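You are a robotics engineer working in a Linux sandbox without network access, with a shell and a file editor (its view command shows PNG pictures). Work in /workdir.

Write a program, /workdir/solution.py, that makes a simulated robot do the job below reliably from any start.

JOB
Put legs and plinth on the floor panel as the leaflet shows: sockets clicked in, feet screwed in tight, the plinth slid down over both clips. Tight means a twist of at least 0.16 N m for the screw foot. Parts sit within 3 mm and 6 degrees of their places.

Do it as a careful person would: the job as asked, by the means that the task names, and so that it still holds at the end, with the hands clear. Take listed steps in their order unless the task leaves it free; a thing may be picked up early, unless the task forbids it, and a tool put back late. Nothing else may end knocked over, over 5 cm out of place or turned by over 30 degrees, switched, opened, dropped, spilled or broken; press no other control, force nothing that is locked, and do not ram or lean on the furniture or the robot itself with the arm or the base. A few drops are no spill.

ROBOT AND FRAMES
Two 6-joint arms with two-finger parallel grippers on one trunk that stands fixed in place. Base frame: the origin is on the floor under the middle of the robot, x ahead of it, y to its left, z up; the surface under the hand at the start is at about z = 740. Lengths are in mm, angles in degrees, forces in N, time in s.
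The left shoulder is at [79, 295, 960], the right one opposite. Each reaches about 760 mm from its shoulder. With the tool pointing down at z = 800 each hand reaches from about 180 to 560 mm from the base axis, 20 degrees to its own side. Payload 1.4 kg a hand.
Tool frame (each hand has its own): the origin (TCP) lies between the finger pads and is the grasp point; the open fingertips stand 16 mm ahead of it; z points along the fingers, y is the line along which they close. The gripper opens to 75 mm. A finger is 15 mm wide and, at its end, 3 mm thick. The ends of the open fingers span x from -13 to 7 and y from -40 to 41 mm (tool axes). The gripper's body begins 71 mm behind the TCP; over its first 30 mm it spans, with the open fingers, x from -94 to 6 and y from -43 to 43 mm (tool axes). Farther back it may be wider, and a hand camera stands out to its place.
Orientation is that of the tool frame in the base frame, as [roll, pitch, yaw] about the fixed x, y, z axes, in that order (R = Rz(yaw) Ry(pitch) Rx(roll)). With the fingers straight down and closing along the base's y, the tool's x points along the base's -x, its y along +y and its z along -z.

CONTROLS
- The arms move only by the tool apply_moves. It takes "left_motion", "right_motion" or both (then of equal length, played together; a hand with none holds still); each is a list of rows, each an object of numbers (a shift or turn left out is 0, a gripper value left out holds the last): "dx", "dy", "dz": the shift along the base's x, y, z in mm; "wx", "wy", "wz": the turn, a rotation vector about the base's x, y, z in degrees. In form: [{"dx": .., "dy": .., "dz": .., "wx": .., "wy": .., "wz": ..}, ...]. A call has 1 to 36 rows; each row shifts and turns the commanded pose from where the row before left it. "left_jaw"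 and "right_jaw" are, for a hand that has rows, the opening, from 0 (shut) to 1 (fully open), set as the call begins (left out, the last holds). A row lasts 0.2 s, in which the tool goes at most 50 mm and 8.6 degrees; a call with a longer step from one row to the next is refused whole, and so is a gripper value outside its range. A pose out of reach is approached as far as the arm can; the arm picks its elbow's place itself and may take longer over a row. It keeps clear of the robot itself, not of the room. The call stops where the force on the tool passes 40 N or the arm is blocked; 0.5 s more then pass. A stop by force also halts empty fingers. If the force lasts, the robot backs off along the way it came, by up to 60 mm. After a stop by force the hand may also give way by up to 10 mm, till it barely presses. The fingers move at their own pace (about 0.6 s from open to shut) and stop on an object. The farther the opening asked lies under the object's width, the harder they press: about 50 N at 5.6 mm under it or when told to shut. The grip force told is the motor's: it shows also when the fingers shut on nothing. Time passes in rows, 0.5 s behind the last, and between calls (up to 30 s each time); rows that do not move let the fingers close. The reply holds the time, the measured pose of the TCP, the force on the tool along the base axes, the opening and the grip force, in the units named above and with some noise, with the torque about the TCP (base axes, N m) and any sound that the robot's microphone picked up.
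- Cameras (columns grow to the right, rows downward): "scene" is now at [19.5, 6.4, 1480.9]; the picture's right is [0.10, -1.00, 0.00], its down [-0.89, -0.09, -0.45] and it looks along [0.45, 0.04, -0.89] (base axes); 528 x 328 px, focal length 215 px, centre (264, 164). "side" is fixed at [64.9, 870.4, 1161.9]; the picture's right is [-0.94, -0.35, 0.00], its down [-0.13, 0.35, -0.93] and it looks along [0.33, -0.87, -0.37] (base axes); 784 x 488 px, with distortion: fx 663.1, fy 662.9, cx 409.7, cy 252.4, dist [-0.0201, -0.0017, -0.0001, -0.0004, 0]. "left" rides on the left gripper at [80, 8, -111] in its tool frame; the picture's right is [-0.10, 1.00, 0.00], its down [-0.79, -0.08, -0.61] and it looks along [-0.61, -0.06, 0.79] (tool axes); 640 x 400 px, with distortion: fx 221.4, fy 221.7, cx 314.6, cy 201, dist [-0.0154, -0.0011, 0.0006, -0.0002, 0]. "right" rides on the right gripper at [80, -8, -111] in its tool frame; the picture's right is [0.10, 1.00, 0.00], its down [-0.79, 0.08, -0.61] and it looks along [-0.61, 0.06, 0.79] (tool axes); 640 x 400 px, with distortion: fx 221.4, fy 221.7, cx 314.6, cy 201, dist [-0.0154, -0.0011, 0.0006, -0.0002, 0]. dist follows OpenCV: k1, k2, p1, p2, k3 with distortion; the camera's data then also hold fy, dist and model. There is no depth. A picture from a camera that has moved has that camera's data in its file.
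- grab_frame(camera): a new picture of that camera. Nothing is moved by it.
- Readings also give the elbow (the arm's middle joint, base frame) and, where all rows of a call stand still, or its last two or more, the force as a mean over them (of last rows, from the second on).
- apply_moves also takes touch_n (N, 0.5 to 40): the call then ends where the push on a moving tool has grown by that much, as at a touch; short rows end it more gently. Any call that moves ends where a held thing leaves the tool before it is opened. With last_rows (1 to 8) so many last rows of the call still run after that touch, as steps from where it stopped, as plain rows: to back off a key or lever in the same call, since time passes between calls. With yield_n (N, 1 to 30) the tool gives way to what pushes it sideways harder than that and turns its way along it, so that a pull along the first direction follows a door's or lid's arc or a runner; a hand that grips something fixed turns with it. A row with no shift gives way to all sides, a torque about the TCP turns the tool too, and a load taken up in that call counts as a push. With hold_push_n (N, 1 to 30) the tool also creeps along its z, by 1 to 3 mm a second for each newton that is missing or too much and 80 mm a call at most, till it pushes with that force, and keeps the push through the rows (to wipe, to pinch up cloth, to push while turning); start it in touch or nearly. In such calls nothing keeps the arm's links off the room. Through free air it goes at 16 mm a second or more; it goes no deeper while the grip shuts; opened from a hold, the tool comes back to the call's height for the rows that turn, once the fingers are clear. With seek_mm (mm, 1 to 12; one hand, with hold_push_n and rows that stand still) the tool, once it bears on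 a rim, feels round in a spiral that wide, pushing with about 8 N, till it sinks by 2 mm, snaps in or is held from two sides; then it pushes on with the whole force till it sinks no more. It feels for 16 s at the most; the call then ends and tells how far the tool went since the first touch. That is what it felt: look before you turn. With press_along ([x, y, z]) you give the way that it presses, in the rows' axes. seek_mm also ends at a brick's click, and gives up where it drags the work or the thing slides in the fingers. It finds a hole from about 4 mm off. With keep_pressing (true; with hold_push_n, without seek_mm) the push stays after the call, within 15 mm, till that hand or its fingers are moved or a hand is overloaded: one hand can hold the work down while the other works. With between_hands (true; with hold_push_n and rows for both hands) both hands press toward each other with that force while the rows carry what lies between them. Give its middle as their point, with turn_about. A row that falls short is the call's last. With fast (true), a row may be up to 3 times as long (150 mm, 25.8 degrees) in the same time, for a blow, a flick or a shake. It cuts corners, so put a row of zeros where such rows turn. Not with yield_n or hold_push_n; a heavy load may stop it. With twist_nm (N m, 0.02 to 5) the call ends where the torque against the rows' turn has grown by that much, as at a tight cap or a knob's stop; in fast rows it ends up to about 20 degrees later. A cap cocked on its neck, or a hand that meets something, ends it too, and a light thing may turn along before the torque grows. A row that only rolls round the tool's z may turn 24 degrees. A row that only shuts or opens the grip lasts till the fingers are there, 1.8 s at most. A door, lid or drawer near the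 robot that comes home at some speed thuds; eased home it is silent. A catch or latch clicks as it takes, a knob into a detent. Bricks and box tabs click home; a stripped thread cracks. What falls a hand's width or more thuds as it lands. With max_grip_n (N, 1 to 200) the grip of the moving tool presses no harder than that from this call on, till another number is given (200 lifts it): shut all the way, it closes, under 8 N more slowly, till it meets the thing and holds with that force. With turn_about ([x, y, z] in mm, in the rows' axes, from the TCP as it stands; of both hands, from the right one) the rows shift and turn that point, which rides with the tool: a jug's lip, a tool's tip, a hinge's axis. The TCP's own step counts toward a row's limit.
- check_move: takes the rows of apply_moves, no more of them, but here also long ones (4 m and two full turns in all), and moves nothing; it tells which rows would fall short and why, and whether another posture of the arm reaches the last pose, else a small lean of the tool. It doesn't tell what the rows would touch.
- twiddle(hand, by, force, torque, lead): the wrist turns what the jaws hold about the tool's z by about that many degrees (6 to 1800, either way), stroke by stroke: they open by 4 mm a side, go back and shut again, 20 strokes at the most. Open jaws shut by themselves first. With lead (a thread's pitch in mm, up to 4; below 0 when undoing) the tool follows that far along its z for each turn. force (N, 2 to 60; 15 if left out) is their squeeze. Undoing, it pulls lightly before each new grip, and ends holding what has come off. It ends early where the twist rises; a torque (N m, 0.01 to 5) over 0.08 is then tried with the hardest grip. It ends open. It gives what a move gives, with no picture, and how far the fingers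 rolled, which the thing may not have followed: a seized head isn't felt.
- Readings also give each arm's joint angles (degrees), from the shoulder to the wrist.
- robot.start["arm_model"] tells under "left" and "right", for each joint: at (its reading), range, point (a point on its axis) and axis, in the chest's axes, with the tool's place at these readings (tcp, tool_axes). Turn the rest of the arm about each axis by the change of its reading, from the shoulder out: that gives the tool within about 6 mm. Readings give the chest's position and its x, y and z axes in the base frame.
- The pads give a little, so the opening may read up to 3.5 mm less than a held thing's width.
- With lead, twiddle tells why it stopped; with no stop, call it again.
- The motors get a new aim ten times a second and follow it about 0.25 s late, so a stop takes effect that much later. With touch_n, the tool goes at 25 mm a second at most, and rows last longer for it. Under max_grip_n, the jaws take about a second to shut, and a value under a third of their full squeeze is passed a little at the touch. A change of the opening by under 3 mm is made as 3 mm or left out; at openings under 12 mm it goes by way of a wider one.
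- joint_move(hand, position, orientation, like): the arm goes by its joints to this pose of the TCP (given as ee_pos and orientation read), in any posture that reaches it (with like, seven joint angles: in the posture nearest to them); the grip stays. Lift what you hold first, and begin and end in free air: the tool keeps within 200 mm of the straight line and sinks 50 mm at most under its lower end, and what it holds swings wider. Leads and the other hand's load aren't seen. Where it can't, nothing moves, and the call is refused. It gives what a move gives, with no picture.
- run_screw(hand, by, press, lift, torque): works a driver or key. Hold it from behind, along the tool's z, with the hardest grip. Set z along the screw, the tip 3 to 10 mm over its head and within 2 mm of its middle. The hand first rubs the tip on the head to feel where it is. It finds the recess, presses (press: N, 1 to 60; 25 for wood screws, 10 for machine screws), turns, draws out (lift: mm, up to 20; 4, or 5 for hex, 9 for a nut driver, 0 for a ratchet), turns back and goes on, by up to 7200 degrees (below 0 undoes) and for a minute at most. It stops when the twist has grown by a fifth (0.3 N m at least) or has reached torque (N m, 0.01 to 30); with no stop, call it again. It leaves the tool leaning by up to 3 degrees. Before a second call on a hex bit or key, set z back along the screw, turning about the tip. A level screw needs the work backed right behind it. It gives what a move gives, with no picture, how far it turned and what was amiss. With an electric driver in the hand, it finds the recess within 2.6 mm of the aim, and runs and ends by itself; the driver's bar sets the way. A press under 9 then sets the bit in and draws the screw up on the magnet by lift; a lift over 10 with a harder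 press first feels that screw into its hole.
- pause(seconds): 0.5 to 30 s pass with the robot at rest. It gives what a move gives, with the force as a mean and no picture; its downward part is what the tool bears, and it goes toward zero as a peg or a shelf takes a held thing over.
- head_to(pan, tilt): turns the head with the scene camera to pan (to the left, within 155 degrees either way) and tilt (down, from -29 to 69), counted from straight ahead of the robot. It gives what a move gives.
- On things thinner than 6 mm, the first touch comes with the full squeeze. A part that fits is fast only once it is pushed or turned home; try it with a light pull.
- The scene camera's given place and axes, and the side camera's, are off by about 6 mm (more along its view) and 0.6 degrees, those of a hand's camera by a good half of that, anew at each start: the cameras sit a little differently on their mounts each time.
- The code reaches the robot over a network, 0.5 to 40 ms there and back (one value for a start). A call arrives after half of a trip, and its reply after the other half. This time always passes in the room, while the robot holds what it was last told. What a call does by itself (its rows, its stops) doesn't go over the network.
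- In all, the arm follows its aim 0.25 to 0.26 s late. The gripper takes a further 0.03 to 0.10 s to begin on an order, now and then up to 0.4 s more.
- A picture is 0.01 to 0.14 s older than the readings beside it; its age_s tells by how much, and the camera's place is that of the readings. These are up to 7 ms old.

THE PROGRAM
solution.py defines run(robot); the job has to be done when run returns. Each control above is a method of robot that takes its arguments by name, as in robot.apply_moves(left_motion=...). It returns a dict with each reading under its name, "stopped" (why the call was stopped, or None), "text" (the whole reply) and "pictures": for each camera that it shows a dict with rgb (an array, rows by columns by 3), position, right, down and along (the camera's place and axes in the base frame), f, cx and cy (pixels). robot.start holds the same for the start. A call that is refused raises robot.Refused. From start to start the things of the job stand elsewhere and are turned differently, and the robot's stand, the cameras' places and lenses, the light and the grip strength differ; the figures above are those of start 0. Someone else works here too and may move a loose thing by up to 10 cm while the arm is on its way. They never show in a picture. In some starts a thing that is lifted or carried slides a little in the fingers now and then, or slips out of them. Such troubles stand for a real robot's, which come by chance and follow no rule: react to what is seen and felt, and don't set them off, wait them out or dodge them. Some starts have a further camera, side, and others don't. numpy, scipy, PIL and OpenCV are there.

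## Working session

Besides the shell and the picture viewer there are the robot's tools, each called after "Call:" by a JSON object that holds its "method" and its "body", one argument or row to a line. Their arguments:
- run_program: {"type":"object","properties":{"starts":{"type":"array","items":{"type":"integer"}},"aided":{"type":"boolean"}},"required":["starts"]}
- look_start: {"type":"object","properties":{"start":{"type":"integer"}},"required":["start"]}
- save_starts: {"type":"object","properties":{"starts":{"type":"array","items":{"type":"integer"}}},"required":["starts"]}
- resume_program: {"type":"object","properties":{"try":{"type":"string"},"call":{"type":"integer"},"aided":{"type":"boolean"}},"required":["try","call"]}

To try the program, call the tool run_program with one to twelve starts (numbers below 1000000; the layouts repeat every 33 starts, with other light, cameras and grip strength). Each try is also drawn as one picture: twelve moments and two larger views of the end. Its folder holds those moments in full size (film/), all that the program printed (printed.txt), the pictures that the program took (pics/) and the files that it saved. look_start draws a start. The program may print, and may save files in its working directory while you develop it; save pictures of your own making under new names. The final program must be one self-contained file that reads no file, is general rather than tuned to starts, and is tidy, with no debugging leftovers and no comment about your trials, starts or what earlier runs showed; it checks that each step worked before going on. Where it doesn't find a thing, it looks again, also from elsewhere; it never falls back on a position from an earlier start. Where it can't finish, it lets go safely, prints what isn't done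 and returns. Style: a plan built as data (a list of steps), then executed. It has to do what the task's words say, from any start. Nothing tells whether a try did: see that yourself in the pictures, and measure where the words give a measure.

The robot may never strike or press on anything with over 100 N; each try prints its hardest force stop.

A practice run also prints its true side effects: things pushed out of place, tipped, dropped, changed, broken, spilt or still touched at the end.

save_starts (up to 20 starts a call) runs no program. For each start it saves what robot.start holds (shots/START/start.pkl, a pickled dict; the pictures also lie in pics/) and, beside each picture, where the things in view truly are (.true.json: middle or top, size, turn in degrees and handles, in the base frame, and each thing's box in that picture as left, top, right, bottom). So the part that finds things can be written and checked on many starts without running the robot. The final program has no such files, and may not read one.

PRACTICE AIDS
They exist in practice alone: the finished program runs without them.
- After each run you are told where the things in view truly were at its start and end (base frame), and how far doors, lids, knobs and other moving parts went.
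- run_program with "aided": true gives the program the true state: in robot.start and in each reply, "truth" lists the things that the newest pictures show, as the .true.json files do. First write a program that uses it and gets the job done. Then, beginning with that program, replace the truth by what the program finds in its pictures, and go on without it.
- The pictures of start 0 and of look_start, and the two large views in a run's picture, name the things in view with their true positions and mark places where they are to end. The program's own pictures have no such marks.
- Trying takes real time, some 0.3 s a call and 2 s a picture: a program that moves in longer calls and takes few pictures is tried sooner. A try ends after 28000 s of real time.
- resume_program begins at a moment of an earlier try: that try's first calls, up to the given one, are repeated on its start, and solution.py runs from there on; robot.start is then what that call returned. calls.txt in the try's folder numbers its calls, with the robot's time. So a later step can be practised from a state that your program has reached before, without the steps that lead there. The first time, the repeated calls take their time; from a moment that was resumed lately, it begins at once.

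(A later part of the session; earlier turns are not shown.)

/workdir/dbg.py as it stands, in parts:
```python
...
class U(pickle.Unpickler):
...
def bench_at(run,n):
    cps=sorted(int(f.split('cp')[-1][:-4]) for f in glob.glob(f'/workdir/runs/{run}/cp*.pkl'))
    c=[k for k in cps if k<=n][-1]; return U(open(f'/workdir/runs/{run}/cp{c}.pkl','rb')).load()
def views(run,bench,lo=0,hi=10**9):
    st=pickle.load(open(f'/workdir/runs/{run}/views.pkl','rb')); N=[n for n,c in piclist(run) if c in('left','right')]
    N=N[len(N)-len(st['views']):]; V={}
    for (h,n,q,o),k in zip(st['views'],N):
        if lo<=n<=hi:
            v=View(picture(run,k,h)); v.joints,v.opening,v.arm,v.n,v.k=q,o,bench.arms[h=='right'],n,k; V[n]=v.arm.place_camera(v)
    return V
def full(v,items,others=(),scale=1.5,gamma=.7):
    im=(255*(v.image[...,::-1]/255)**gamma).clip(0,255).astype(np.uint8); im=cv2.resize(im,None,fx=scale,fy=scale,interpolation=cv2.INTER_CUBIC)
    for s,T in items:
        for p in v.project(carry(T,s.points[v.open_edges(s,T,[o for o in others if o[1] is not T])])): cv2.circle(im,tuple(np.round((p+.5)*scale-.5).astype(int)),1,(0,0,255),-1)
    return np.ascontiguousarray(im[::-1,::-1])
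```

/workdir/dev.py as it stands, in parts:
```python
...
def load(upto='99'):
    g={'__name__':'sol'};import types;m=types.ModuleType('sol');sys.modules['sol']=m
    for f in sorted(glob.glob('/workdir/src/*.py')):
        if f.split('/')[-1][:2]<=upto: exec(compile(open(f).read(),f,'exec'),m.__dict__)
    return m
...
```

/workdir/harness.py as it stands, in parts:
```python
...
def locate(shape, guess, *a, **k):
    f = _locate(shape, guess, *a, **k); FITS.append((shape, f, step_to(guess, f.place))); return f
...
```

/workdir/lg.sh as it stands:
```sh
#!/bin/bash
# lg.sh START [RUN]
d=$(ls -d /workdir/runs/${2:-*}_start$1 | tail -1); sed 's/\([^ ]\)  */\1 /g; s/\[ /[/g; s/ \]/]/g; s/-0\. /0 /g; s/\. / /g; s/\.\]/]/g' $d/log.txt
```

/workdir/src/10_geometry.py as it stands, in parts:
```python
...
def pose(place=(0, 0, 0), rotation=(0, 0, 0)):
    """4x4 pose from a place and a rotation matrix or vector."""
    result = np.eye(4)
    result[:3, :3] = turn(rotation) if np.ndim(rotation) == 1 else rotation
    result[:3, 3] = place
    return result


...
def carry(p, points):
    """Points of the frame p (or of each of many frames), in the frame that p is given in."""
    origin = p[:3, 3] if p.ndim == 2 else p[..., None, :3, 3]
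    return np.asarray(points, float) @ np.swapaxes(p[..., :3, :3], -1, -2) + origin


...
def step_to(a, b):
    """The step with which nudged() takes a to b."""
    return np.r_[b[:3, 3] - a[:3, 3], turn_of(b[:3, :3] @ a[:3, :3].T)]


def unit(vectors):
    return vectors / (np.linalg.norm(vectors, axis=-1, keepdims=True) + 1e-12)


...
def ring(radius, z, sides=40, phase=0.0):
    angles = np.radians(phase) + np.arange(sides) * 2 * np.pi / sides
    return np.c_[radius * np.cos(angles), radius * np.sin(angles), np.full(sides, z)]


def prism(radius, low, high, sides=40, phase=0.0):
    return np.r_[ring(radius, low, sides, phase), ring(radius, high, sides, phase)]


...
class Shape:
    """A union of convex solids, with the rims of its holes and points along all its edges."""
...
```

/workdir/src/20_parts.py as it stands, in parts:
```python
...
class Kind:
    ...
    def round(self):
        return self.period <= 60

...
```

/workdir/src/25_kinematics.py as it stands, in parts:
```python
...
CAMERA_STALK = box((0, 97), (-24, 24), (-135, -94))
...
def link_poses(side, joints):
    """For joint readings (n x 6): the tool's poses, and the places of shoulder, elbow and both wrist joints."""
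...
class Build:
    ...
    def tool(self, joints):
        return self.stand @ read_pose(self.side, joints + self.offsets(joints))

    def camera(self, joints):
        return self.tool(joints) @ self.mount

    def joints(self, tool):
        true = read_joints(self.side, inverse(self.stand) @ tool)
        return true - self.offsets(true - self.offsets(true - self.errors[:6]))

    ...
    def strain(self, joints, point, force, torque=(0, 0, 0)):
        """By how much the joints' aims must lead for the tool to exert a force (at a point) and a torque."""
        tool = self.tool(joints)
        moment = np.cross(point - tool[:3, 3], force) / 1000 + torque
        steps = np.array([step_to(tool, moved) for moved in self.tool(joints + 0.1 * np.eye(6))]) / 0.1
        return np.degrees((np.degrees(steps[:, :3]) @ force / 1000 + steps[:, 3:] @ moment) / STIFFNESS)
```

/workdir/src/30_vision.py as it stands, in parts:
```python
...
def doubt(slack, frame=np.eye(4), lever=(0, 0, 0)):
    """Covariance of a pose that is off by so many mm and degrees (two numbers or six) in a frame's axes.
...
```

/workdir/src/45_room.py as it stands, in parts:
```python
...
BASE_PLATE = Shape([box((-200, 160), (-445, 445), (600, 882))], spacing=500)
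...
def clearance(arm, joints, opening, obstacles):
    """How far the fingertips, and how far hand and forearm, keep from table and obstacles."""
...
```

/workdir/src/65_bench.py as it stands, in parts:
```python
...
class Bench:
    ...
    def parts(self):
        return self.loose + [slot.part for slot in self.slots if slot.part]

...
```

View /workdir/v/a.png

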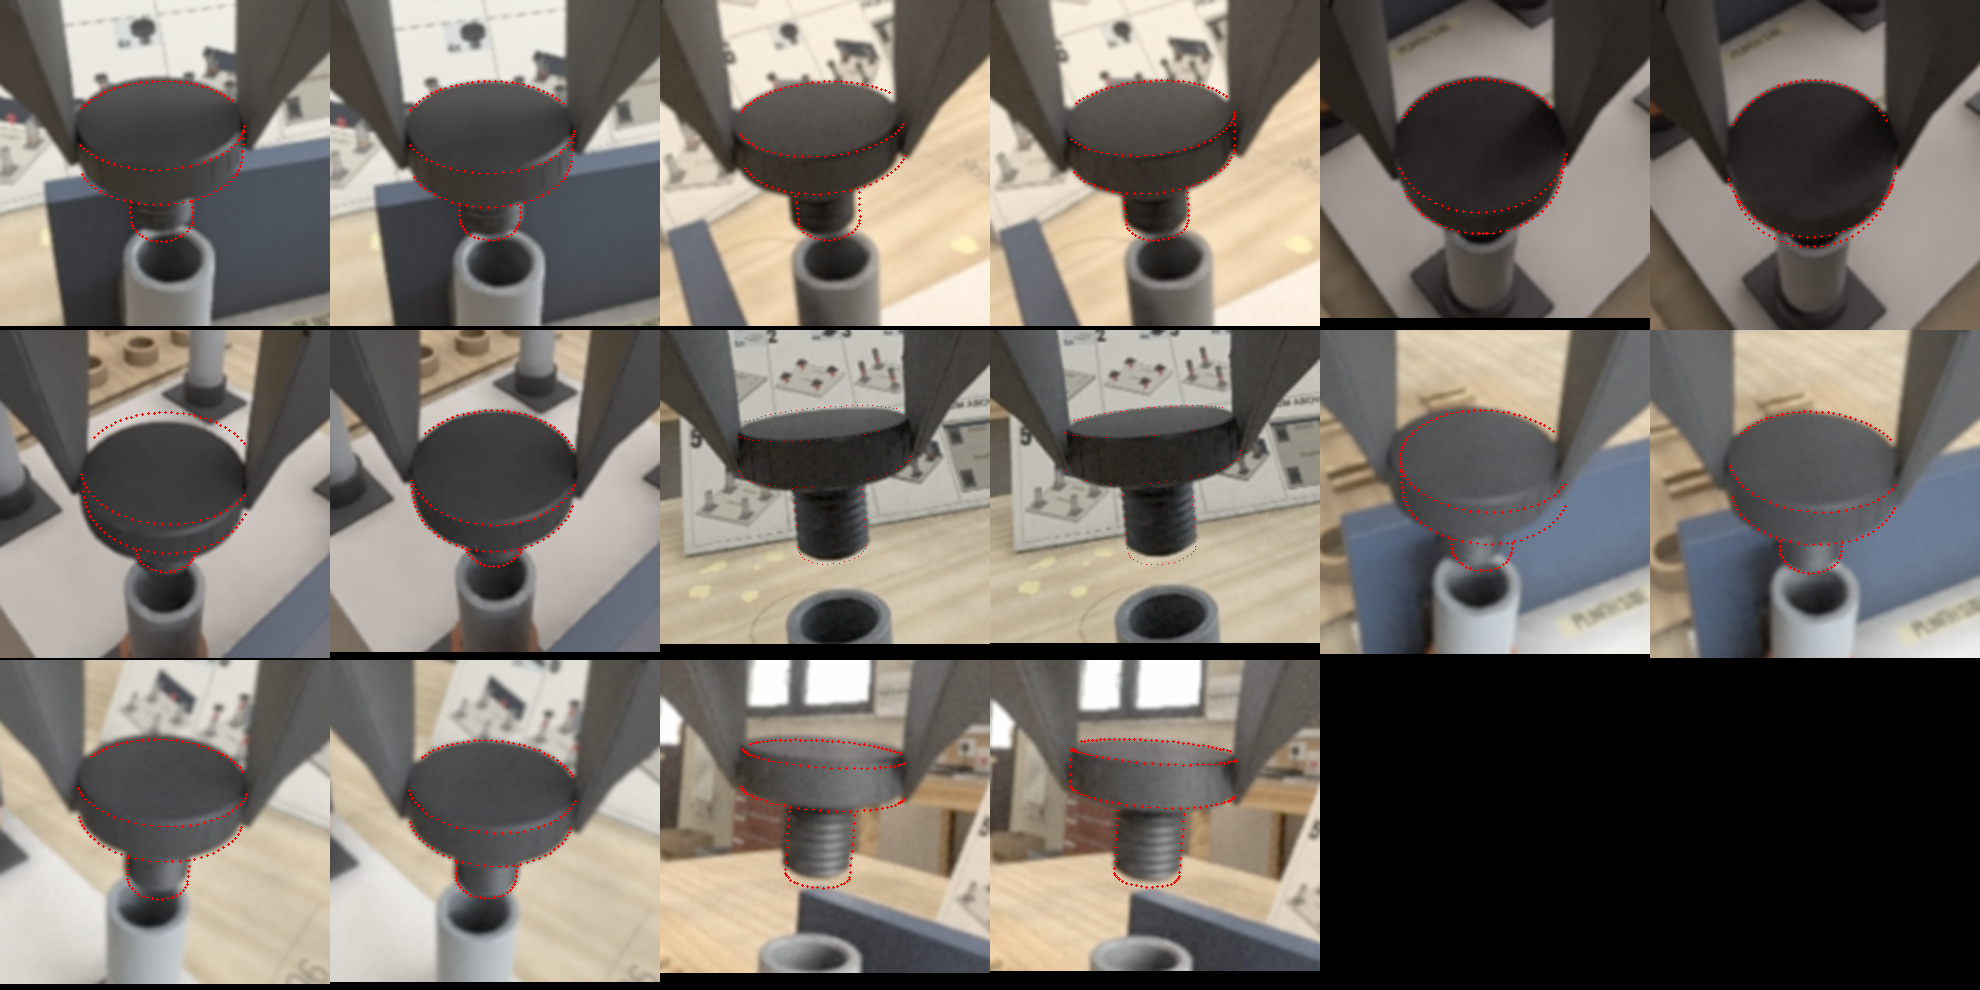

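```bash
cd /workdir && cat > ihg.py <<'E'
from dbg import *
import copy
D=pickle.load(open('ih.pkl','rb'))
C=[]
for r in [r for r in D if r['conf'][1]=='foot']:
    b=bench_at(r['run'],r['cp']); V=views(r['run'],b,r['looks'][1],r['looks'][1]); p=b.parts[r['index']]
    v=V[r['looks'][1]]; place=v.tool@r['inside']
    el=np.degrees(np.arcsin(unit(v.camera[:3,3]-place[:3,3])[2])); C.append((el,v,place))
C.sort(key=lambda c:c[0]); print([round(c[0]) for c in C]); C=C[:16]
def ev(R,H,r,z0,ch=0,cr=0):
    disc=prism(R,42-H,42) if not cr else np.r_[prism(R,42-H+cr,42-cr),prism(R-cr,42-H,42)]
    stem=prism(r,z0,42-H) if not ch else np.r_[prism(r,z0+ch,42-H),ring(r-ch,z0)]
    sh=Shape([disc,stem]); o=[]
    for el,v,place in C:
        lever=place[:3,3]-carry(v.tool,(0,0,8))
        f=locate(sh,place,[v],doubt(np.array((3,1.5,3,2,7,6)),v.tool,lever),(),6); d=step_to(place,f.place)
        fwd=unit(np.array([*(place[:2,3]-v.camera[:2,3]),0])); o.append((f.support,d[:3]@fwd,d[2]))
    o=np.array(o); print((R,H,r,z0,ch,cr),o.mean(0),o.std(0),flush=True)
for a in eval(sys.argv[1]): ev(*a)
E
python3 ihg.py "[(27,12,11,0),(27,12,11,1),(27,12,11,2),(27,12,11,3),(27,12,11.4,2),(27,12,10.6,2)]" & python3 ihg.py "[(27,12.6,11,2),(27,11.4,11,2),(27.4,12,11,2),(26.6,12,11,2),(27,12,11,0,2),(27,12,11,2,0,1)]"; wait
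```

```text
[14, 25, 32, 35, 38, 41, 42, 42, 42, 44, 44, 45, 45, 45, 45, 46, 46, 48, 50, 50, 51, 52, 52, 52, 54, 54, 57, 59, 59, 59, 61, 62, 62, 63]
(27, 12, 11, 0, 0, 0) [0.59 0.35 0.7 ] [0.06 2.53 0.6 ]
[14, 25, 32, 35, 38, 41, 42, 42, 42, 44, 44, 45, 45, 45, 45, 46, 46, 48, 50, 50, 51, 52, 52, 52, 54, 54, 57, 59, 59, 59, 61, 62, 62, 63]
(27, 12.6, 11, 2, 0, 0) [0.59 0.04 1.  ] [0.05 1.66 0.91]
(27, 12, 11, 1, 0, 0) [0.6  1.05 0.58] [0.06 1.98 0.65]
(27, 11.4, 11, 2, 0, 0) [0.59 0.07 1.04] [0.06 1.15 0.61]
(27, 12, 11, 2, 0, 0) [0.61 0.28 0.9 ] [0.06 1.38 0.59]
(27.4, 12, 11, 2, 0, 0) [0.59 0.62 0.57] [0.06 1.73 0.69]
(27, 12, 11, 3, 0, 0) [ 0.59 -0.78  1.18] [0.05 2.28 0.68]
(26.6, 12, 11, 2, 0, 0) [ 0.62 -0.12  1.29] [0.06 1.09 0.77]
(27, 12, 11.4, 2, 0, 0) [0.65 0.83 0.72] [0.06 1.26 0.62]
(27, 12, 11, 0, 2, 0) [0.61 0.65 0.82] [0.06 1.1  0.69]
(27, 12, 10.6, 2, 0, 0) [ 0.59 -0.2   1.04] [0.05 1.73 0.6 ]
(27, 12, 11, 2, 0, 1) [ 0.5  -0.79  1.77] [0.04 1.93 0.61]
```

```bash
cd /workdir && python3 ihg.py "[(27,12,11.7,2),(27,12,12,2),(27,12,11.7,1),(27,12,11.7,0,2),(27,12,11.7,0,3)]" & python3 ihg.py "[(26.7,12,11.7,2),(26.7,12,11.7,1,2),(26.7,12,11.5,1.5),(26.7,11.6,11.6,0,2.5),(26.7,12,12,0,3)]"; wait
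```

```text
[14, 25, 32, 35, 38, 41, 42, 42, 42, 44, 44, 45, 45, 45, 45, 46, 46, 48, 50, 50, 51, 52, 52, 52, 54, 54, 57, 59, 59, 59, 61, 62, 62, 63]
(26.7, 12, 11.7, 2, 0, 0) [0.66 1.14 0.79] [0.05 1.08 0.79]
[14, 25, 32, 35, 38, 41, 42, 42, 42, 44, 44, 45, 45, 45, 45, 46, 46, 48, 50, 50, 51, 52, 52, 52, 54, 54, 57, 59, 59, 59, 61, 62, 62, 63]
(27, 12, 11.7, 2, 0, 0) [0.66 1.53 0.47] [0.06 1.08 0.76]
(27, 12, 12, 2, 0, 0) [0.66 2.17 0.23] [0.06 1.09 0.79]
(26.7, 12, 11.7, 1, 2, 0) [0.67 0.02 1.2 ] [0.06 1.17 0.79]
(27, 12, 11.7, 1, 0, 0) [0.62 1.56 0.33] [0.07 2.06 0.81]
(26.7, 12, 11.5, 1.5, 0, 0) [0.64 1.06 0.85] [0.06 1.11 0.68]
(27, 12, 11.7, 0, 2, 0) [0.66 1.66 0.48] [0.06 1.11 0.66]
(26.7, 11.6, 11.6, 0, 2.5, 0) [0.65 0.28 1.17] [0.06 1.15 0.67]
(27, 12, 11.7, 0, 3, 0) [0.66 0.38 0.92] [0.06 1.25 0.76]
(26.7, 12, 12, 0, 3, 0) [0.66 0.57 0.96] [0.07 1.16 0.78]
```

```bash
cd /workdir && grep -H "robot's body" runs/*/log.txt | cut -c1-220; sed 's/  */ /g' runs/037_start10/trace.txt | awk '($1>=172 && $1<=187) || ($1>=226 && $1<=240)'; python3 - <<'E'
from dbg import *
run='037_start10'
for n in (179,185):
    b=bench_at(run,n); a=b.arms[0]
    print(n,a.joints,b.arms[1].joints)
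    tools,places=link_poses(1,a.joints); print(places[0],tools[0][:3,3])
    print('stalk',carry(tools[0],CAMERA_STALK).min(0),carry(tools[0],CAMERA_STALK).max(0),clearance(a,a.joints[None],40,[(BASE_PLATE,pose())]))
E
```

```text
runs/037_start10/log.txt:   !! #176 left hand out of reach, approached as far as the arm can: row 1 (row 1: the arm would meet the robot's body; short by 6.0 mm and 1.0 degrees)
runs/037_start10/log.txt:   !! #185 left hand out of reach, approached as far as the arm can: row 2 (row 2: the arm would meet the robot's body; short by 4.0 mm and 0.0 degrees)
172 356.1 l 16 [310.7, -56.4, 792.7] F [0.0, -1.4, 3.3] T [0.04, -0.01, -0.11] o 36.2 
174 358.0 l 2 [310.2, -56.0, 791.1] F [1.0, -0.1, 7.5] T [0.05, -0.02, 0.03] o 36.2 
175 359.0 l 2 [309.1, -56.2, 789.0] F [0.3, -1.3, 12.5] T [0.13, -0.09, 0.02] o 36.2 
176 359.7 l 2 [309.6, -55.7, 788.7] F [-0.3, -1.0, 12.6] T [0.06, -0.07, -0.02] o 36.2 
177 360.4 l 1 [309.5, -55.8, 788.7] F [0.3, 0.1, 12.8] T [0.13, -0.1, -0.03] o 36.2 
178 361.2 l 1 [309.5, -55.7, 788.7] F [0.4, -0.8, 13.1] T [0.08, -0.11, 0.0] o 36.2 
180 362.8 l 1 [309.5, -55.7, 788.7] F [1.2, -0.4, 12.6] T [0.11, -0.12, 0.01] o 36.2 
181 363.6 l 1 [309.0, -56.2, 788.5] F [0.1, 0.2, 12.5] T [0.08, -0.1, -0.02] o 36.2 
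182 364.3 l 1 [309.0, -56.2, 788.5] F [0.4, 1.0, 11.5] T [0.1, -0.13, 0.04] o 36.2 
183 365.1 l 1 [309.0, -56.2, 788.5] F [-0.8, 0.2, 12.6] T [0.09, -0.09, 0.0] o 36.2 
184 366.0 l 1 {'left_jaw': 0.77} [306.3, -53.8, 783.3] F [-0.1, 1.2, 9.9] T [-0.03, -0.09, -0.02] o 57.6 
185 366.9 l 8 [304.6, -53.8, 783.9] F [-0.4, 1.6, 8.3] T [-0.08, -0.1, -0.01] o 57.8 
186 371.2 l 15 {'left_jaw': 1.0} [272.5, 8.5, 918.4] F [-0.1, 0.2, 0.0] T [-0.01, -0.01, 0.0] o 74.8 
227 475.9 l 6 [315.2, -45.3, 826.7] F [-0.8, 1.7, 0.7] T [-0.01, 0.01, 0.0] o 57.8 
228 478.1 l 8 [315.0, -45.8, 793.5] F [0.6, 0.8, -0.1] T [-0.02, 0.02, -0.04] o 57.8 
229 478.8 l 1 [314.7, -44.4, 788.5] F [-0.5, 0.3, 0.9] T [-0.01, 0.03, -0.02] o 57.8 
230 480.2 l 1 {'max_grip_n': 200, 'left_jaw': 0.0} [315.6, -44.2, 788.3] F [0.2, -0.6, 1.3] T [0.0, 0.02, -0.01] o 36.2 
231 481.2 l 2 [315.0, -44.2, 786.9] F [-1.1, 2.3, 5.7] T [-0.22, 0.13, -0.02] o 36.2 
232 482.1 l 2 [314.4, -44.1, 785.9] F [0.3, 1.8, 12.0] T [-0.15, 0.24, -0.09] o 36.2 
233 483.1 l 2 [314.1, -44.2, 785.0] F [1.0, 0.5, 16.3] T [-0.18, 0.17, -0.05] o 36.2 
234 483.8 l 1 [313.1, -44.9, 784.2] F [1.6, -0.1, 21.2] T [-0.23, 0.33, -0.13] o 36.2 
235 484.6 l 1 [313.5, -44.1, 783.0] F [0.5, 1.3, 24.4] T [-0.23, 0.18, -0.17] o 36.2 
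236 485.3 l 1 [311.8, -43.0, 781.3] F [-0.4, 2.5, 27.6] T [-0.54, 0.31, -0.05] o 36.2 snap 
237 486.6 l 4 [314.9, -44.8, 787.4] F [-1.2, 2.5, 0.7] T [-0.08, -0.01, -0.04] o 36.2 
238 487.4 l 1 [316.1, -43.7, 787.7] F [0.4, 1.1, 1.1] T [-0.09, -0.02, 0.0] o 36.2 
240 488.9 l 1 [315.4, -44.3, 787.7] F [-0.8, 2.0, -0.9] T [-0.16, -0.03, -0.02] o 36.2 
179 [ 57.83  43.06  88.97  44.82 112.23  86.36] [-31.06   1.71 107.31  67.19  87.9  -10.14]
[[  70.65  283.07  960.  ]
 [ 166.63  130.5  1152.89]
 [ 284.91  -57.54 1033.41]
 [ 287.08  -60.97  959.52]] [309.4  -54.68 789.12]
stalk [ 172.91 -141.31  838.36] [288.32 -48.56 914.64] (array([29.06]), array([26.06]))
185 [ 58.11  44.05  88.43  45.75 111.74  86.47] [-31.06   1.71 107.31  67.19  87.9  -10.14]
[[  70.57  283.02  960.  ]
 [ 167.53  127.18 1149.76]
 [ 284.39  -60.65 1028.56]
 [ 285.6   -62.59  954.6 ]] [304.6 -53.8 783.9]
stalk [ 169.68 -141.38  834.96] [285.11 -48.83 909.44] (array([23.64]), array([22.95]))
```

```bash
cd /workdir && python3 - <<'E'
from dbg import *
run='037_start10'
for n in (179,185):
    b=bench_at(run,n); a=b.arms[0]
    aim=a.joints+a.build.strain(a.joints,a.tool[:3,3],-a.force,-a.torque)
    print(n,a.force,a.torque,aim-a.joints)
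    tools,places=link_poses(1,aim); print(places[0],tools[0][:3,3])
    print('stalk',carry(tools[0],CAMERA_STALK).round(),'cam',carry(tools[0],(80,8,-111)),clearance(a,aim[None],40,[(BASE_PLATE,pose())]))
# check of aim-from-force on ordinary checkpoints
for run in ('037_start13','037_start20'):
  for f in sorted(glob.glob(f'runs/{run}/cp*.pkl'))[:8]:
    b=U(open(f,'rb')).load()
    for a in b.arms:
        aim=a.joints+a.build.strain(a.joints,a.tool[:3,3],-a.force,-a.torque)
        print(step_to(a.aimed,a.tool).round(1),step_to(a.aimed,a.build.tool(aim)).round(1))
E
```

```text
179 [ 0.4 -0.8 13.1] [ 0.08 -0.11  0.  ] [-0.    3.84  2.25  0.91 -2.66 -0.18]
[[  70.65  283.07  960.  ]
 [ 173.31  119.91 1140.38]
 [ 284.19  -56.33  998.01]
 [ 281.55  -52.12  924.18]] [285.97 -32.29 753.41]
stalk [[ 264.  -85.  878.]
 [ 274.  -75.  840.]
 [ 241.  -43.  882.]
 [ 251.  -33.  844.]
 [ 182. -126.  846.]
 [ 192. -116.  808.]
 [ 159.  -84.  851.]
 [ 169.  -74.  812.]] cam [186.99 -85.06 832.17] (array([-7.39]), array([6.92]))
185 [-0.4  1.6  8.3] [-0.08 -0.1  -0.01] [ 0.2   2.25  0.93 -1.85 -1.92  0.23]
[[  70.51  282.98  960.  ]
 [ 170.77  120.6  1142.42]
 [ 283.28  -61.63 1009.14]
 [ 283.58  -62.12  935.15]] [295.75 -53.2  763.84]
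stalk [[ 268.  -97.  891.]
 [ 280.  -90.  852.]
 [ 245.  -55.  891.]
 [ 257.  -48.  853.]
 [ 187. -141.  858.]
 [ 199. -134.  819.]
 [ 164.  -99.  858.]
 [ 176.  -92.  820.]] cam [ 193.24 -101.    841.24] (array([3.37]), array([18.05]))
[0. 0. 0. 0. 0. 0.] [ 4.   1.2 -0.1  0.3 -1.  -0.1]
[0. 0. 0. 0. 0. 0.] [-2.  -5.6 -0.3 -1.3  0.5  0.4]
[-0.5  0.3 -5.1  0.4  0.2 -0.2] [ 1.3 -1.6 -1.1 -0.2 -0.3 -0.5]
[ 1.5 -0.3 -1.2  0.2 -0.   0.3] [-6.2  4.7 -1.2  1.4  1.8  0.5]
[ 0.1  0.2 -5.   0.3  0.3 -0. ] [-1.5  2.4 -4.1  0.8  0.6 -0.1]
[ 1.5 -0.3 -1.2  0.2 -0.   0.3] [-6.2  4.7 -1.2  1.4  1.8  0.5]
[ 1.6 -0.3 -2.3 -0.1  0.2 -0.2] [-1.8  0.8 -2.8  0.2  1.1  0. ]
[-1.1  0.  -5.1 -0.5  0.1  0. ] [-3.4  4.4 -1.5  0.3  0.4  0.3]
[-1.6 -2.9 -7.8  0.4  0.8 -0. ] [-0.3  0.1 -5.2  0.8  0.5  0.2]
[ 0.2  1.5 -0.9  0.1 -0.1  0.2] [-5.   2.  -0.5  0.1  1.1  0.1]
[ 1.  -1.2 -3.3  0.3  0.4 -0. ] [ 4.2 -3.2 -1.2 -0.3 -0.4 -0.2]
[ 0.2  1.5 -0.9  0.1 -0.1  0.2] [-5.   2.  -0.5  0.1  1.1  0.1]
[ 0.1 -3.1 -6.5  0.3  0.5  0. ] [ 6.7 -5.9 -2.3 -0.5 -1.2  0.1]
[ 0.2  1.5 -0.9  0.1 -0.1  0.2] [-5.   2.  -0.5  0.1  1.1  0.1]
[ 1.5 -0.1 -5.4  0.4  0.3 -0.1] [-1.6  2.5 -4.4  0.9  1.1  0. ]
[ 0.2  1.5 -0.9  0.1 -0.1  0.2] [-5.   2.  -0.5  0.1  1.1  0.1]
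[0. 0. 0. 0. 0. 0.] [-2.1  3.8  0.4  0.9  0.5 -0.1]
[0. 0. 0. 0. 0. 0.] [ 2.1  3.6  0.4  0.9 -0.5 -0.1]
[-4.3 -0.2 -4.3  0.4  0.3  0.1] [-5.  -0.2 -3.2  0.4  0.4  0.1]
[ 3.7  0.5 -0.6  0.3 -0.   0.2] [ 0.4  1.2 -0.5  0.4  0.7  0.2]
[-2.   1.  -1.8  0.1  0.3  0.1] [ 1.9 -1.4  0.1 -0.4 -0.8 -0.1]
[ 3.7  0.5 -0.6  0.3 -0.   0.2] [ 0.4  1.2 -0.5  0.4  0.7  0.2]
[ 1.  -0.2 -3.5 -0.3  0.3 -0.2] [ 3.6 -1.7 -3.9 -0.7 -0.3 -0.4]
[-0.4 -1.8 -4.1 -0.2  0.3  0. ] [-14.5  -8.1  -7.5  -1.7   3.7   0.3]
[-2.2  0.6 -4.3  0.1  0.3 -0. ] [-3.3 -4.3 -5.  -0.7  0.5 -0.5]
[ 0.9  0.5  1.1 -0.1  0.1 -0. ] [-4.9  1.8  1.5  0.2  1.4 -0.1]
[-4.1  0.9 -2.5  0.2  0.4  0.1] [-2.   0.5 -2.7  0.1 -0.1 -0.3]
[-1.5 -0.7 -4.6 -0.2  0.5  0. ] [-10.9  -4.7  -6.7  -1.2   2.7   0.1]
[-2.6 -0.3 -4.   0.2  0.4 -0.1] [-5.9 -2.8 -3.3 -0.4  1.1 -0.3]
[ 0.9 -1.   0.6 -0.1  0.1 -0. ] [-1.2 -7.2 -0.1 -1.6  0.8 -0.1]
[-1.5 -2.1 -2.2  0.1  0.3  0. ] [ 0.4  0.1 -4.5  0.5  0.4  0.7]
[ 0.9 -1.   0.6 -0.1  0.1 -0. ] [-1.2 -7.2 -0.1 -1.6  0.8 -0.1]
```

```bash
cd /workdir && ./lg.sh 17 037 | sed -n '150,180p;196,215p;232,272p' | cut -c1-210; sed 's/  */ /g' runs/037_start17/trace.txt | awk '($1>=414 && $1<=421)'; python3 - <<'E'
from dbg import *
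run='037_start17'
b=bench_at(run,419); V=views(run,b,320,470)
print([(n,v.arm.name) for n,v in V.items()])
mos([full(V[n],[],scale=1.0) for n in [327,347,416]+[n for n in V if n>419][:6]],3)
E
```

```text
 take #280 o31.8 e[-0.7 -0.3 -1.1 0 0 0.1] tool [-1 -21 -5]
 lift_off #282 0.31/154[0 0 2 0 1 0] 0.26/156[1 0 -1 0 -1 0] 0.52/155[1 1 0 1 0 -5] 0.49/146[0 0 0 0 0 2] TRUE d[2 -4 0] y-90 t0
 plan_move #282 Move(1.7 left w33 at goal [-1 -20 -8] <[503.8 153.3 764] y89 t0> last)
 sight #284 0.33/133[13 -2 0 -2 -11 1] 0.55/155[0 0 0 0 0 0] 0.55/156[0 0 0 0 0 0] P0.66/429[1 1 1 0 0 0] e[-1.2 -3.2 41.4 -0.2 -0.8 0.1] F[0.6 -0.4 -0.4]
 sight #286 0.34/128[12 -2 -1 -2 -11 0] 0.55/154[0 0 0 0 0 0] 0.57/156[0 0 0 0 0 0] P0.67/423[1 1 2 0 0 0] e[-1.1 -3.5 29.7 0.1 -0.2 0] F[-0.7 -1 -0.5]
 stir #289 6 e[-2.8 0.8 2.6 0.2 0.5 0] F[-0.5 -0.9 5.1] (8s)
 stir #290 7 e[-1.1 1.7 3.3 0.4 0.3 -0] F[1.7 -1.3 6] (7s)
 stir #291 7 e[-2.2 -0.2 2.7 0 0.4 0.1] F[0.1 -0.3 5.7] (8s)
 stir #292 8 e[1.5 -0.2 -11.1 0 0.3 -0.1] F[4 -0.8 -0.5] (8s)
 sight #293 0.32/95[-1 1 2 1 1 -1] 0.64/125[0 0 0 0 0 0] 0.64/125[0 0 0 0 0 0] P0.71/404[-1 0 2 0 0 0] e[1.1 -0.1 2.9 0.1 0.5 -0] F[4 -0.8 -0.5]
 work_down #294 True e[0.3 -0.1 -2.7 -0.1 0.2 -0.1] F[0.4 -0.4 2.8]
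 sits #299 True tube 1 P0.64/407[0 -1 1 0 0 0] 0.62/99[0 0 -2 0 0 0] TRUE d[1 -4 1] y-90 t0
== put in tube 2 #299 t=573.3 real=866
put_in( tube 2 ) #299
 plan_move #299 Move(5.4 left w33 at goal [-12 -28 -45] <[502.4 -55.2 764] y-91 t0> last)
 plan_move #299 None
 plan_move #299 Move(12.2 right w33 at goal [18 -68 25] <[502.4 -55.2 764] y-31 t0> last)
 choose_part #299 tube<[498.8 267.2 749.6] y-35 t1> Move(5.4 left w33 at goal [-12 -28 -45] <[502.4 -55.2 764] y-91 t0> last)
 confirm #301 True tube<[498.7 269 749.3] y-30 t1> 0.49/150[0 2 0 0 0 5] 0.37/146[1 0 -1 0 4 13] 0.49/151[0 0 0 0 0 2] 0.49/150[0 0 0 0 0 0] TRUE d[2 -3 -1] y-90 t0
 take #307 o31.8 e[0.3 -0.3 -0.9 -0.1 -0.1 0] tool [4 -31 15]
 lift_off #309 0.33/167[3 0 1 0 -3 1] 0.29/170[2 0 0 1 -1 -1] 0.52/165[0 0 0 0 0 0] 0.53/163[0 0 0 0 -1 0] TRUE d[1 -5 1] y-89 t1
 plan_move #309 Move(3.5 left w33 at goal [-11 -29 -45] <[502.4 -55.2 764] y-91 t0> last)
 sight #311 0.34/138[9 -7 1 -6 -7 -1] 0.45/162[0 0 0 1 0 -1] 0.44/162[0 0 0 1 0 -1] P0.67/237[2 1 -2 0 0 0] e[-3.8 -0.6 35.6 0.9 0.7 1.4] F[2 -1.1 -0.8]
 sight #313 0.29/110[5 -4 0 -3 -4 -1] 0.43/161[1 0 0 1 0 -1] 0.43/159[1 0 0 1 0 -1] P0.69/237[1 1 -2 0 0 0] e[-4.3 -1.5 25.5 0.5 0.2 0.2] F[-1.1 0.2 0.3]
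 stir #317 6 e[0.7 -0.7 -9.9 0 0.1 -0.1] F[2.5 -2.6 -0.8] (10s)
 sight #318 0.28/96[-1 1 0 0 0 0] 0.56/106[-1 1 0 0 0 0] 0.56/105[-1 1 0 0 0 0] P0.72/225[-1 0 -1 0 0 0] e[-0.5 0.9 -0.1 0.9 0.3 -0.3] F[2.5 -2.6 -0.8]
 work_down #319 True e[1.6 -0.3 -0.7 0.2 -0.5 0.1] F[0.4 -0.2 1.7]
 sits #324 True tube 2 P0.67/212[1 0 -1 0 0 0] 0.57/108[-1 0 1 0 0 0] TRUE d[2 -2 -2] y-150 t0
== put in tube 3 #324 t=610.2 real=927
put_in( tube 3 ) #324
 plan_move #324 None
free_hands( ) #347
confirm #386 True foot<[368.9 -175.5 748.7] y177 t1> P0.72/1364[-2 -2 0 0 0 0] 0.68/425[-2 -1 1 0 0 0] TRUE d[1 -3 -1] y-90 t0
confirm #386 True foot<[525.9 -180.4 747.4] y145 t1> 0.73/350[2 0 -1 0 0 0] TRUE d[3 -2 -2] y-1 t0
confirm #386 True foot<[456.4 -175.7 749.3] y152 t0> 0.66/406[1 0 -1 0 -1 0] TRUE d[1 -3 -1] y-90 t0
confirm #386 True foot<[454.9 -262.2 750.4] y110 t2> 0.69/405[0 0 0 1 0 -1] TRUE d[1 -2 0] y-90 t0
confirm #386 True clip<[544.5 -295.4 749.9] y-71 t1> 0.63/421[1 0 0 0 0 0] 0.63/421[0 0 0 0 0 0] 0.51/394[0 0 0 0 0 -4] 0.49/411[0 0 0 0 0 4] TRUE d[2 -4 1] y110 t0
confirm #386 True tube<[636.1 212.9 757.3] y-93 t90> 0.54/387[1 1 0 1 0 0] 0.32/380[1 0 1 -7 -2 -1] 0.54/387[0 0 0 20 -1 0] 0.54/387[0 0 0 -20 1 0] TRUE d[3 -6 0] y-93 t90
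confirm #386 True clip<[713.9 -188.8 742.3] y143 t5> 0.55/312[0 -1 1 0 3 0] 0.55/312[-1 0 0 1 1 7] 0.48/271[-1 0 1 -1 2 1] TRUE d[-1 -5 3] y-36 t0
confirm #386 True plinth<[461.7 -352.8 749.5] y180 t0> 0.59/1146[-1 0 0 0 0 0] 0.60/938[0 0 0 0 0 0] 0.52/1151[0 0 0 0 0 0] 0.60/932[0 0 0 0 0 0] TRUE d[2 -3 0] y0 t0
confirm #386 False tube<[363.5 11.7 775.3] y29 t91> 0.40/520[0 0 -1 0 2 0] 0.25/512[0 1 2 15 -18 0] 0.40/522[0 0 0 -9 17 0] 0.37/512[0 0 0 6 -11 0] TRUE d[1 -3 1] y-150 t90
sits #395 True tube 2 0.55/282[0 1 0 0 1 0] TRUE d[-1 -4 0] y-150 t0
sits #395 True tube 1 0.56/295[0 0 0 0 0 0] TRUE d[1 -4 0] y-90 t0
sits #395 True socket 4 0.64/910[0 1 1 0 -1 0] TRUE d[0 -3 -1] y90 t1
sits #395 True socket 3 0.63/749[1 0 1 0 -1 0] TRUE d[1 -3 -1] y-90 t1
survey #395 panel <[424.6 51.1 758] y-91 t0> missing [('tube', 1)]
      foot<[368.9 -175.5 748.7] y177 t1>
      foot<[525.9 -180.4 747.4] y145 t1>
      foot<[456.4 -175.7 749.3] y152 t0>
      foot<[454.9 -262.2 750.4] y110 t2>
      clip<[544.5 -295.4 749.9] y-71 t1>
SETBACK something is in the fingers' way
== find the panel and the parts #419 t=846.5 real=1189
free_hands( ) #419
confirm #457 True foot<[370.8 -175.1 747.9] y177 t0> P0.75/1242[1 0 0 0 0 0] 0.70/401[2 0 -1 0 -1 0] TRUE d[3 -2 -2] y-90 t0
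confirm #457 True foot<[524.1 -181.3 748.4] y146 t1> 0.72/330[-2 -1 1 0 0 1] TRUE d[1 -3 -1] y-1 t0
confirm #457 True foot<[455.9 -175.2 750] y152 t0> 0.71/376[-1 0 1 0 0 0] TRUE d[1 -2 -0] y-90 t0
confirm #457 True foot<[454.1 -262.9 750.7] y110 t3> 0.69/358[-1 -1 0 -1 0 0] TRUE d[0 -3 1] y-90 t0
confirm #457 True clip<[542.3 -295.2 749.9] y-71 t1> 0.58/420[-2 0 0 1 0 -1] 0.58/420[0 0 0 0 0 0] 0.50/394[0 0 0 0 0 -2] 0.48/389[0 0 0 0 1 -7] TRUE d[0 -4 1] y110 t0
confirm #457 True tube<[417.3 181.6 775.2] y177 t92> 0.57/528[0 0 -1 -1 0 1] 0.34/543[0 0 4 -6 -1 -1] 0.57/529[0 0 0 -1 -20 -1] 0.56/529[0 0 0 1 20 1] TRUE d[2 -4 -1] y176 t90
confirm #457 True clip<[713.2 -188 742.2] y143 t5> 0.53/297[-1 1 0 1 -1 0] 0.53/298[0 0 0 1 0 6] 0.47/270[-1 0 0 0 1 -1] 0.45/288[-1 0 0 0 0 -4] TRUE d[-2 -5 2] y-36 t0
confirm #457 True plinth<[461.9 -353.3 749.2] y179 t0> 0.58/1164[0 0 0 0 0 0] 0.60/972[0 0 0 0 0 0] 0.54/1132[0 0 0 0 0 0] 0.61/956[0 0 0 0 0 0] TRUE d[2 -4 0] y0 t0
sits #466 True tube 2 0.59/254[0 1 0 0 0 0] TRUE d[0 -4 0] y-150 t0
sits #466 True tube 1 0.54/316[0 0 0 0 0 0] TRUE d[2 -4 0] y-90 t0
sits #466 True socket 4 0.65/825[0 1 1 0 -1 0] TRUE d[1 -3 -1] y90 t1
sits #466 True socket 3 0.66/797[0 0 2 0 -1 0] TRUE d[2 -3 -1] y-90 t1
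survey #466 panel <[425.4 50.9 758] y-91 t0> missing [('tube', 1)]
      foot<[370.8 -175.1 747.9] y177 t0>
      foot<[524.1 -181.3 748.4] y146 t1>
      foot<[455.9 -175.2 750] y152 t0>
      foot<[454.1 -262.9 750.7] y110 t3>
      clip<[542.3 -295.2 749.9] y-71 t1>
      tube<[417.3 181.6 775.2] y177 t92>
      clip<[713.2 -188 742.2] y143 t5>
      plinth<[461.9 -353.3 749.2] y179 t0> (135s)
== put in tube 3 #466 t=968.9 real=1324
put_in( tube 3 ) #466
 plan_move #466 Move(10.6 left w33 at goal [-32 -54 -55] <[326.9 157.3 764] y-151 t0> last)
 choose_part #466 tube<[417.3 181.6 775.2] y177 t92> Move(10.6 left w33 at goal [-32 -54 -55] <[326.9 157.3 764] y-151 t0> last)
 confirm #469 True tube<[417.8 183.3 773.5] y176 t90> 0.64/111[1 2 -2 -2 1 -1] 0.36/128[0 0 0 -2 5 0] 0.65/112[0 0 -1 -3 -20 0] 0.63/119[0 0 0 0 19 0] TRUE d[2 -3 -1] y176 t90
 take #475 o32.4 e[-2.3 0.6 1.8 -0.1 0.6 0] tool [25 22 -91] (11s)
 lift_off #477 0.28/130[0 2 16 11 -2 1] 0.19/109[2 -1 2 1 0 0] 0.52/115[0 0 0 0 0 0] 0.50/112[1 0 -1 -1 1 -1] TRUE d[2 -4 -1] y176 t90
 plan_move #477 Move(2.9 left w33 at goal [-35 -56 -54] <[326.9 157.3 764] y-151 t0> last)
 sight #479 0.31/105[6 -5 1 -4 -4 -1] 0.41/124[0 1 0 1 0 0] 0.45/119[1 0 0 0 -1 0] P0.57/654[-1 0 4 0 0 0] e[0.6 -2 35.6 -0.7 0.4 0.1] F[-0.4 0.9 0.4]
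 sight #481 0.37/97[6 -6 5 -4 -4 0] 0.40/113[-1 3 0 3 0 0] 0.40/124[0 3 0 2 1 0] P0.56/674[0 0 4 0 0 0] e[-1.6 -1.7 26.8 -0.7 0.1 0.1] F[0 0.8 0.5]
 stir #484 6 e[1 3 -6.3 1.2 -0.1 0.4] F[2.4 -3.2 -1.8] (13s)
 sight #485 0.56/80[1 -1 0 -1 -1 0] 0.50/92[0 -1 0 -1 -1 0] P0.51/728[-1 3 4 0 0 0] P0.50/728[-1 3 4 0 0 0] e[0.3 -0.6 7.3 1 -0.5 0.3] F[2.4 -3.2 -1.8]
 work_down #486 True e[2.4 -1.3 0 0.1 -0.3 -0.1] F[-1.5 2.6 7] (9s)
 sits #491 True tube 3 P0.57/634[1 0 3 0 0 0] 0.70/127[1 0 0 1 -1 -1] TRUE d[1 -2 1] y149 t1
== put in tube 4 #491 t=1023.8 real=1413
put_in( tube 4 ) #491
SETBACK no tube was found
415 840.1 l 17 {'left_jaw': 0.71} [408.6, 98.5, 845.5] F [-0.7, 0.4, -0.4] T [-0.01, 0.02, 0.01] o 53.1 
417 842.3 l 6 [407.8, 110.8, 817.3] F [0.4, -1.0, -0.6] T [0.0, 0.01, -0.03] o 53.1 
418 844.4 l 8 [409.7, 109.4, 790.5] F [-1.7, 0.1, 3.0] T [-0.29, 0.15, 0.05] o 53.1 
419 846.5 l 8 [408.1, 98.9, 842.8] F [-0.3, 1.1, 0.4] T [-0.02, -0.04, 0.01] o 53.1 
420 850.1 l 12 {'left_jaw': 1.0} [415.8, 69.5, 924.6] F [0.7, -0.3, 0.4] T [-0.01, 0.0, -0.06] o 75.0 
[(324, 'left'), (327, 'right'), (329, 'right'), (336, 'right'), (338, 'right'), (347, 'right'), (350, 'left'), (352, 'left'), (354, 'left'), (357, 'right'), (359, 'right'), (361, 'right'), (363, 'right'), (365, 'right'), (367, 'right'), (369, 'right'), (371, 'right'), (373, 'right'), (376, 'left'), (378, 'left'), (380, 'left'), (382, 'left'), (384, 'left'), (386, 'left'), (388, 'left'), (390, 'left'), (393, 'right'), (395, 'right'), (398, 'left'), (404, 'left'), (406, 'left'), (414, 'left'), (416, 'left'), (421, 'left'), (423, 'left'), (425, 'left'), (428, 'right'), (430, 'right'), (432, 'right'), (434, 'right'), (436, 'right'), (438, 'right'), (440, 'right'), (442, 'right'), (444, 'right'), (447, 'left'), (449, 'left'),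 (451, 'left'), (453, 'left'), (455, 'left'), (457, 'left'), (459, 'left'), (461, 'left'), (464, 'right'), (466, 'right'), (469, 'left')]
```

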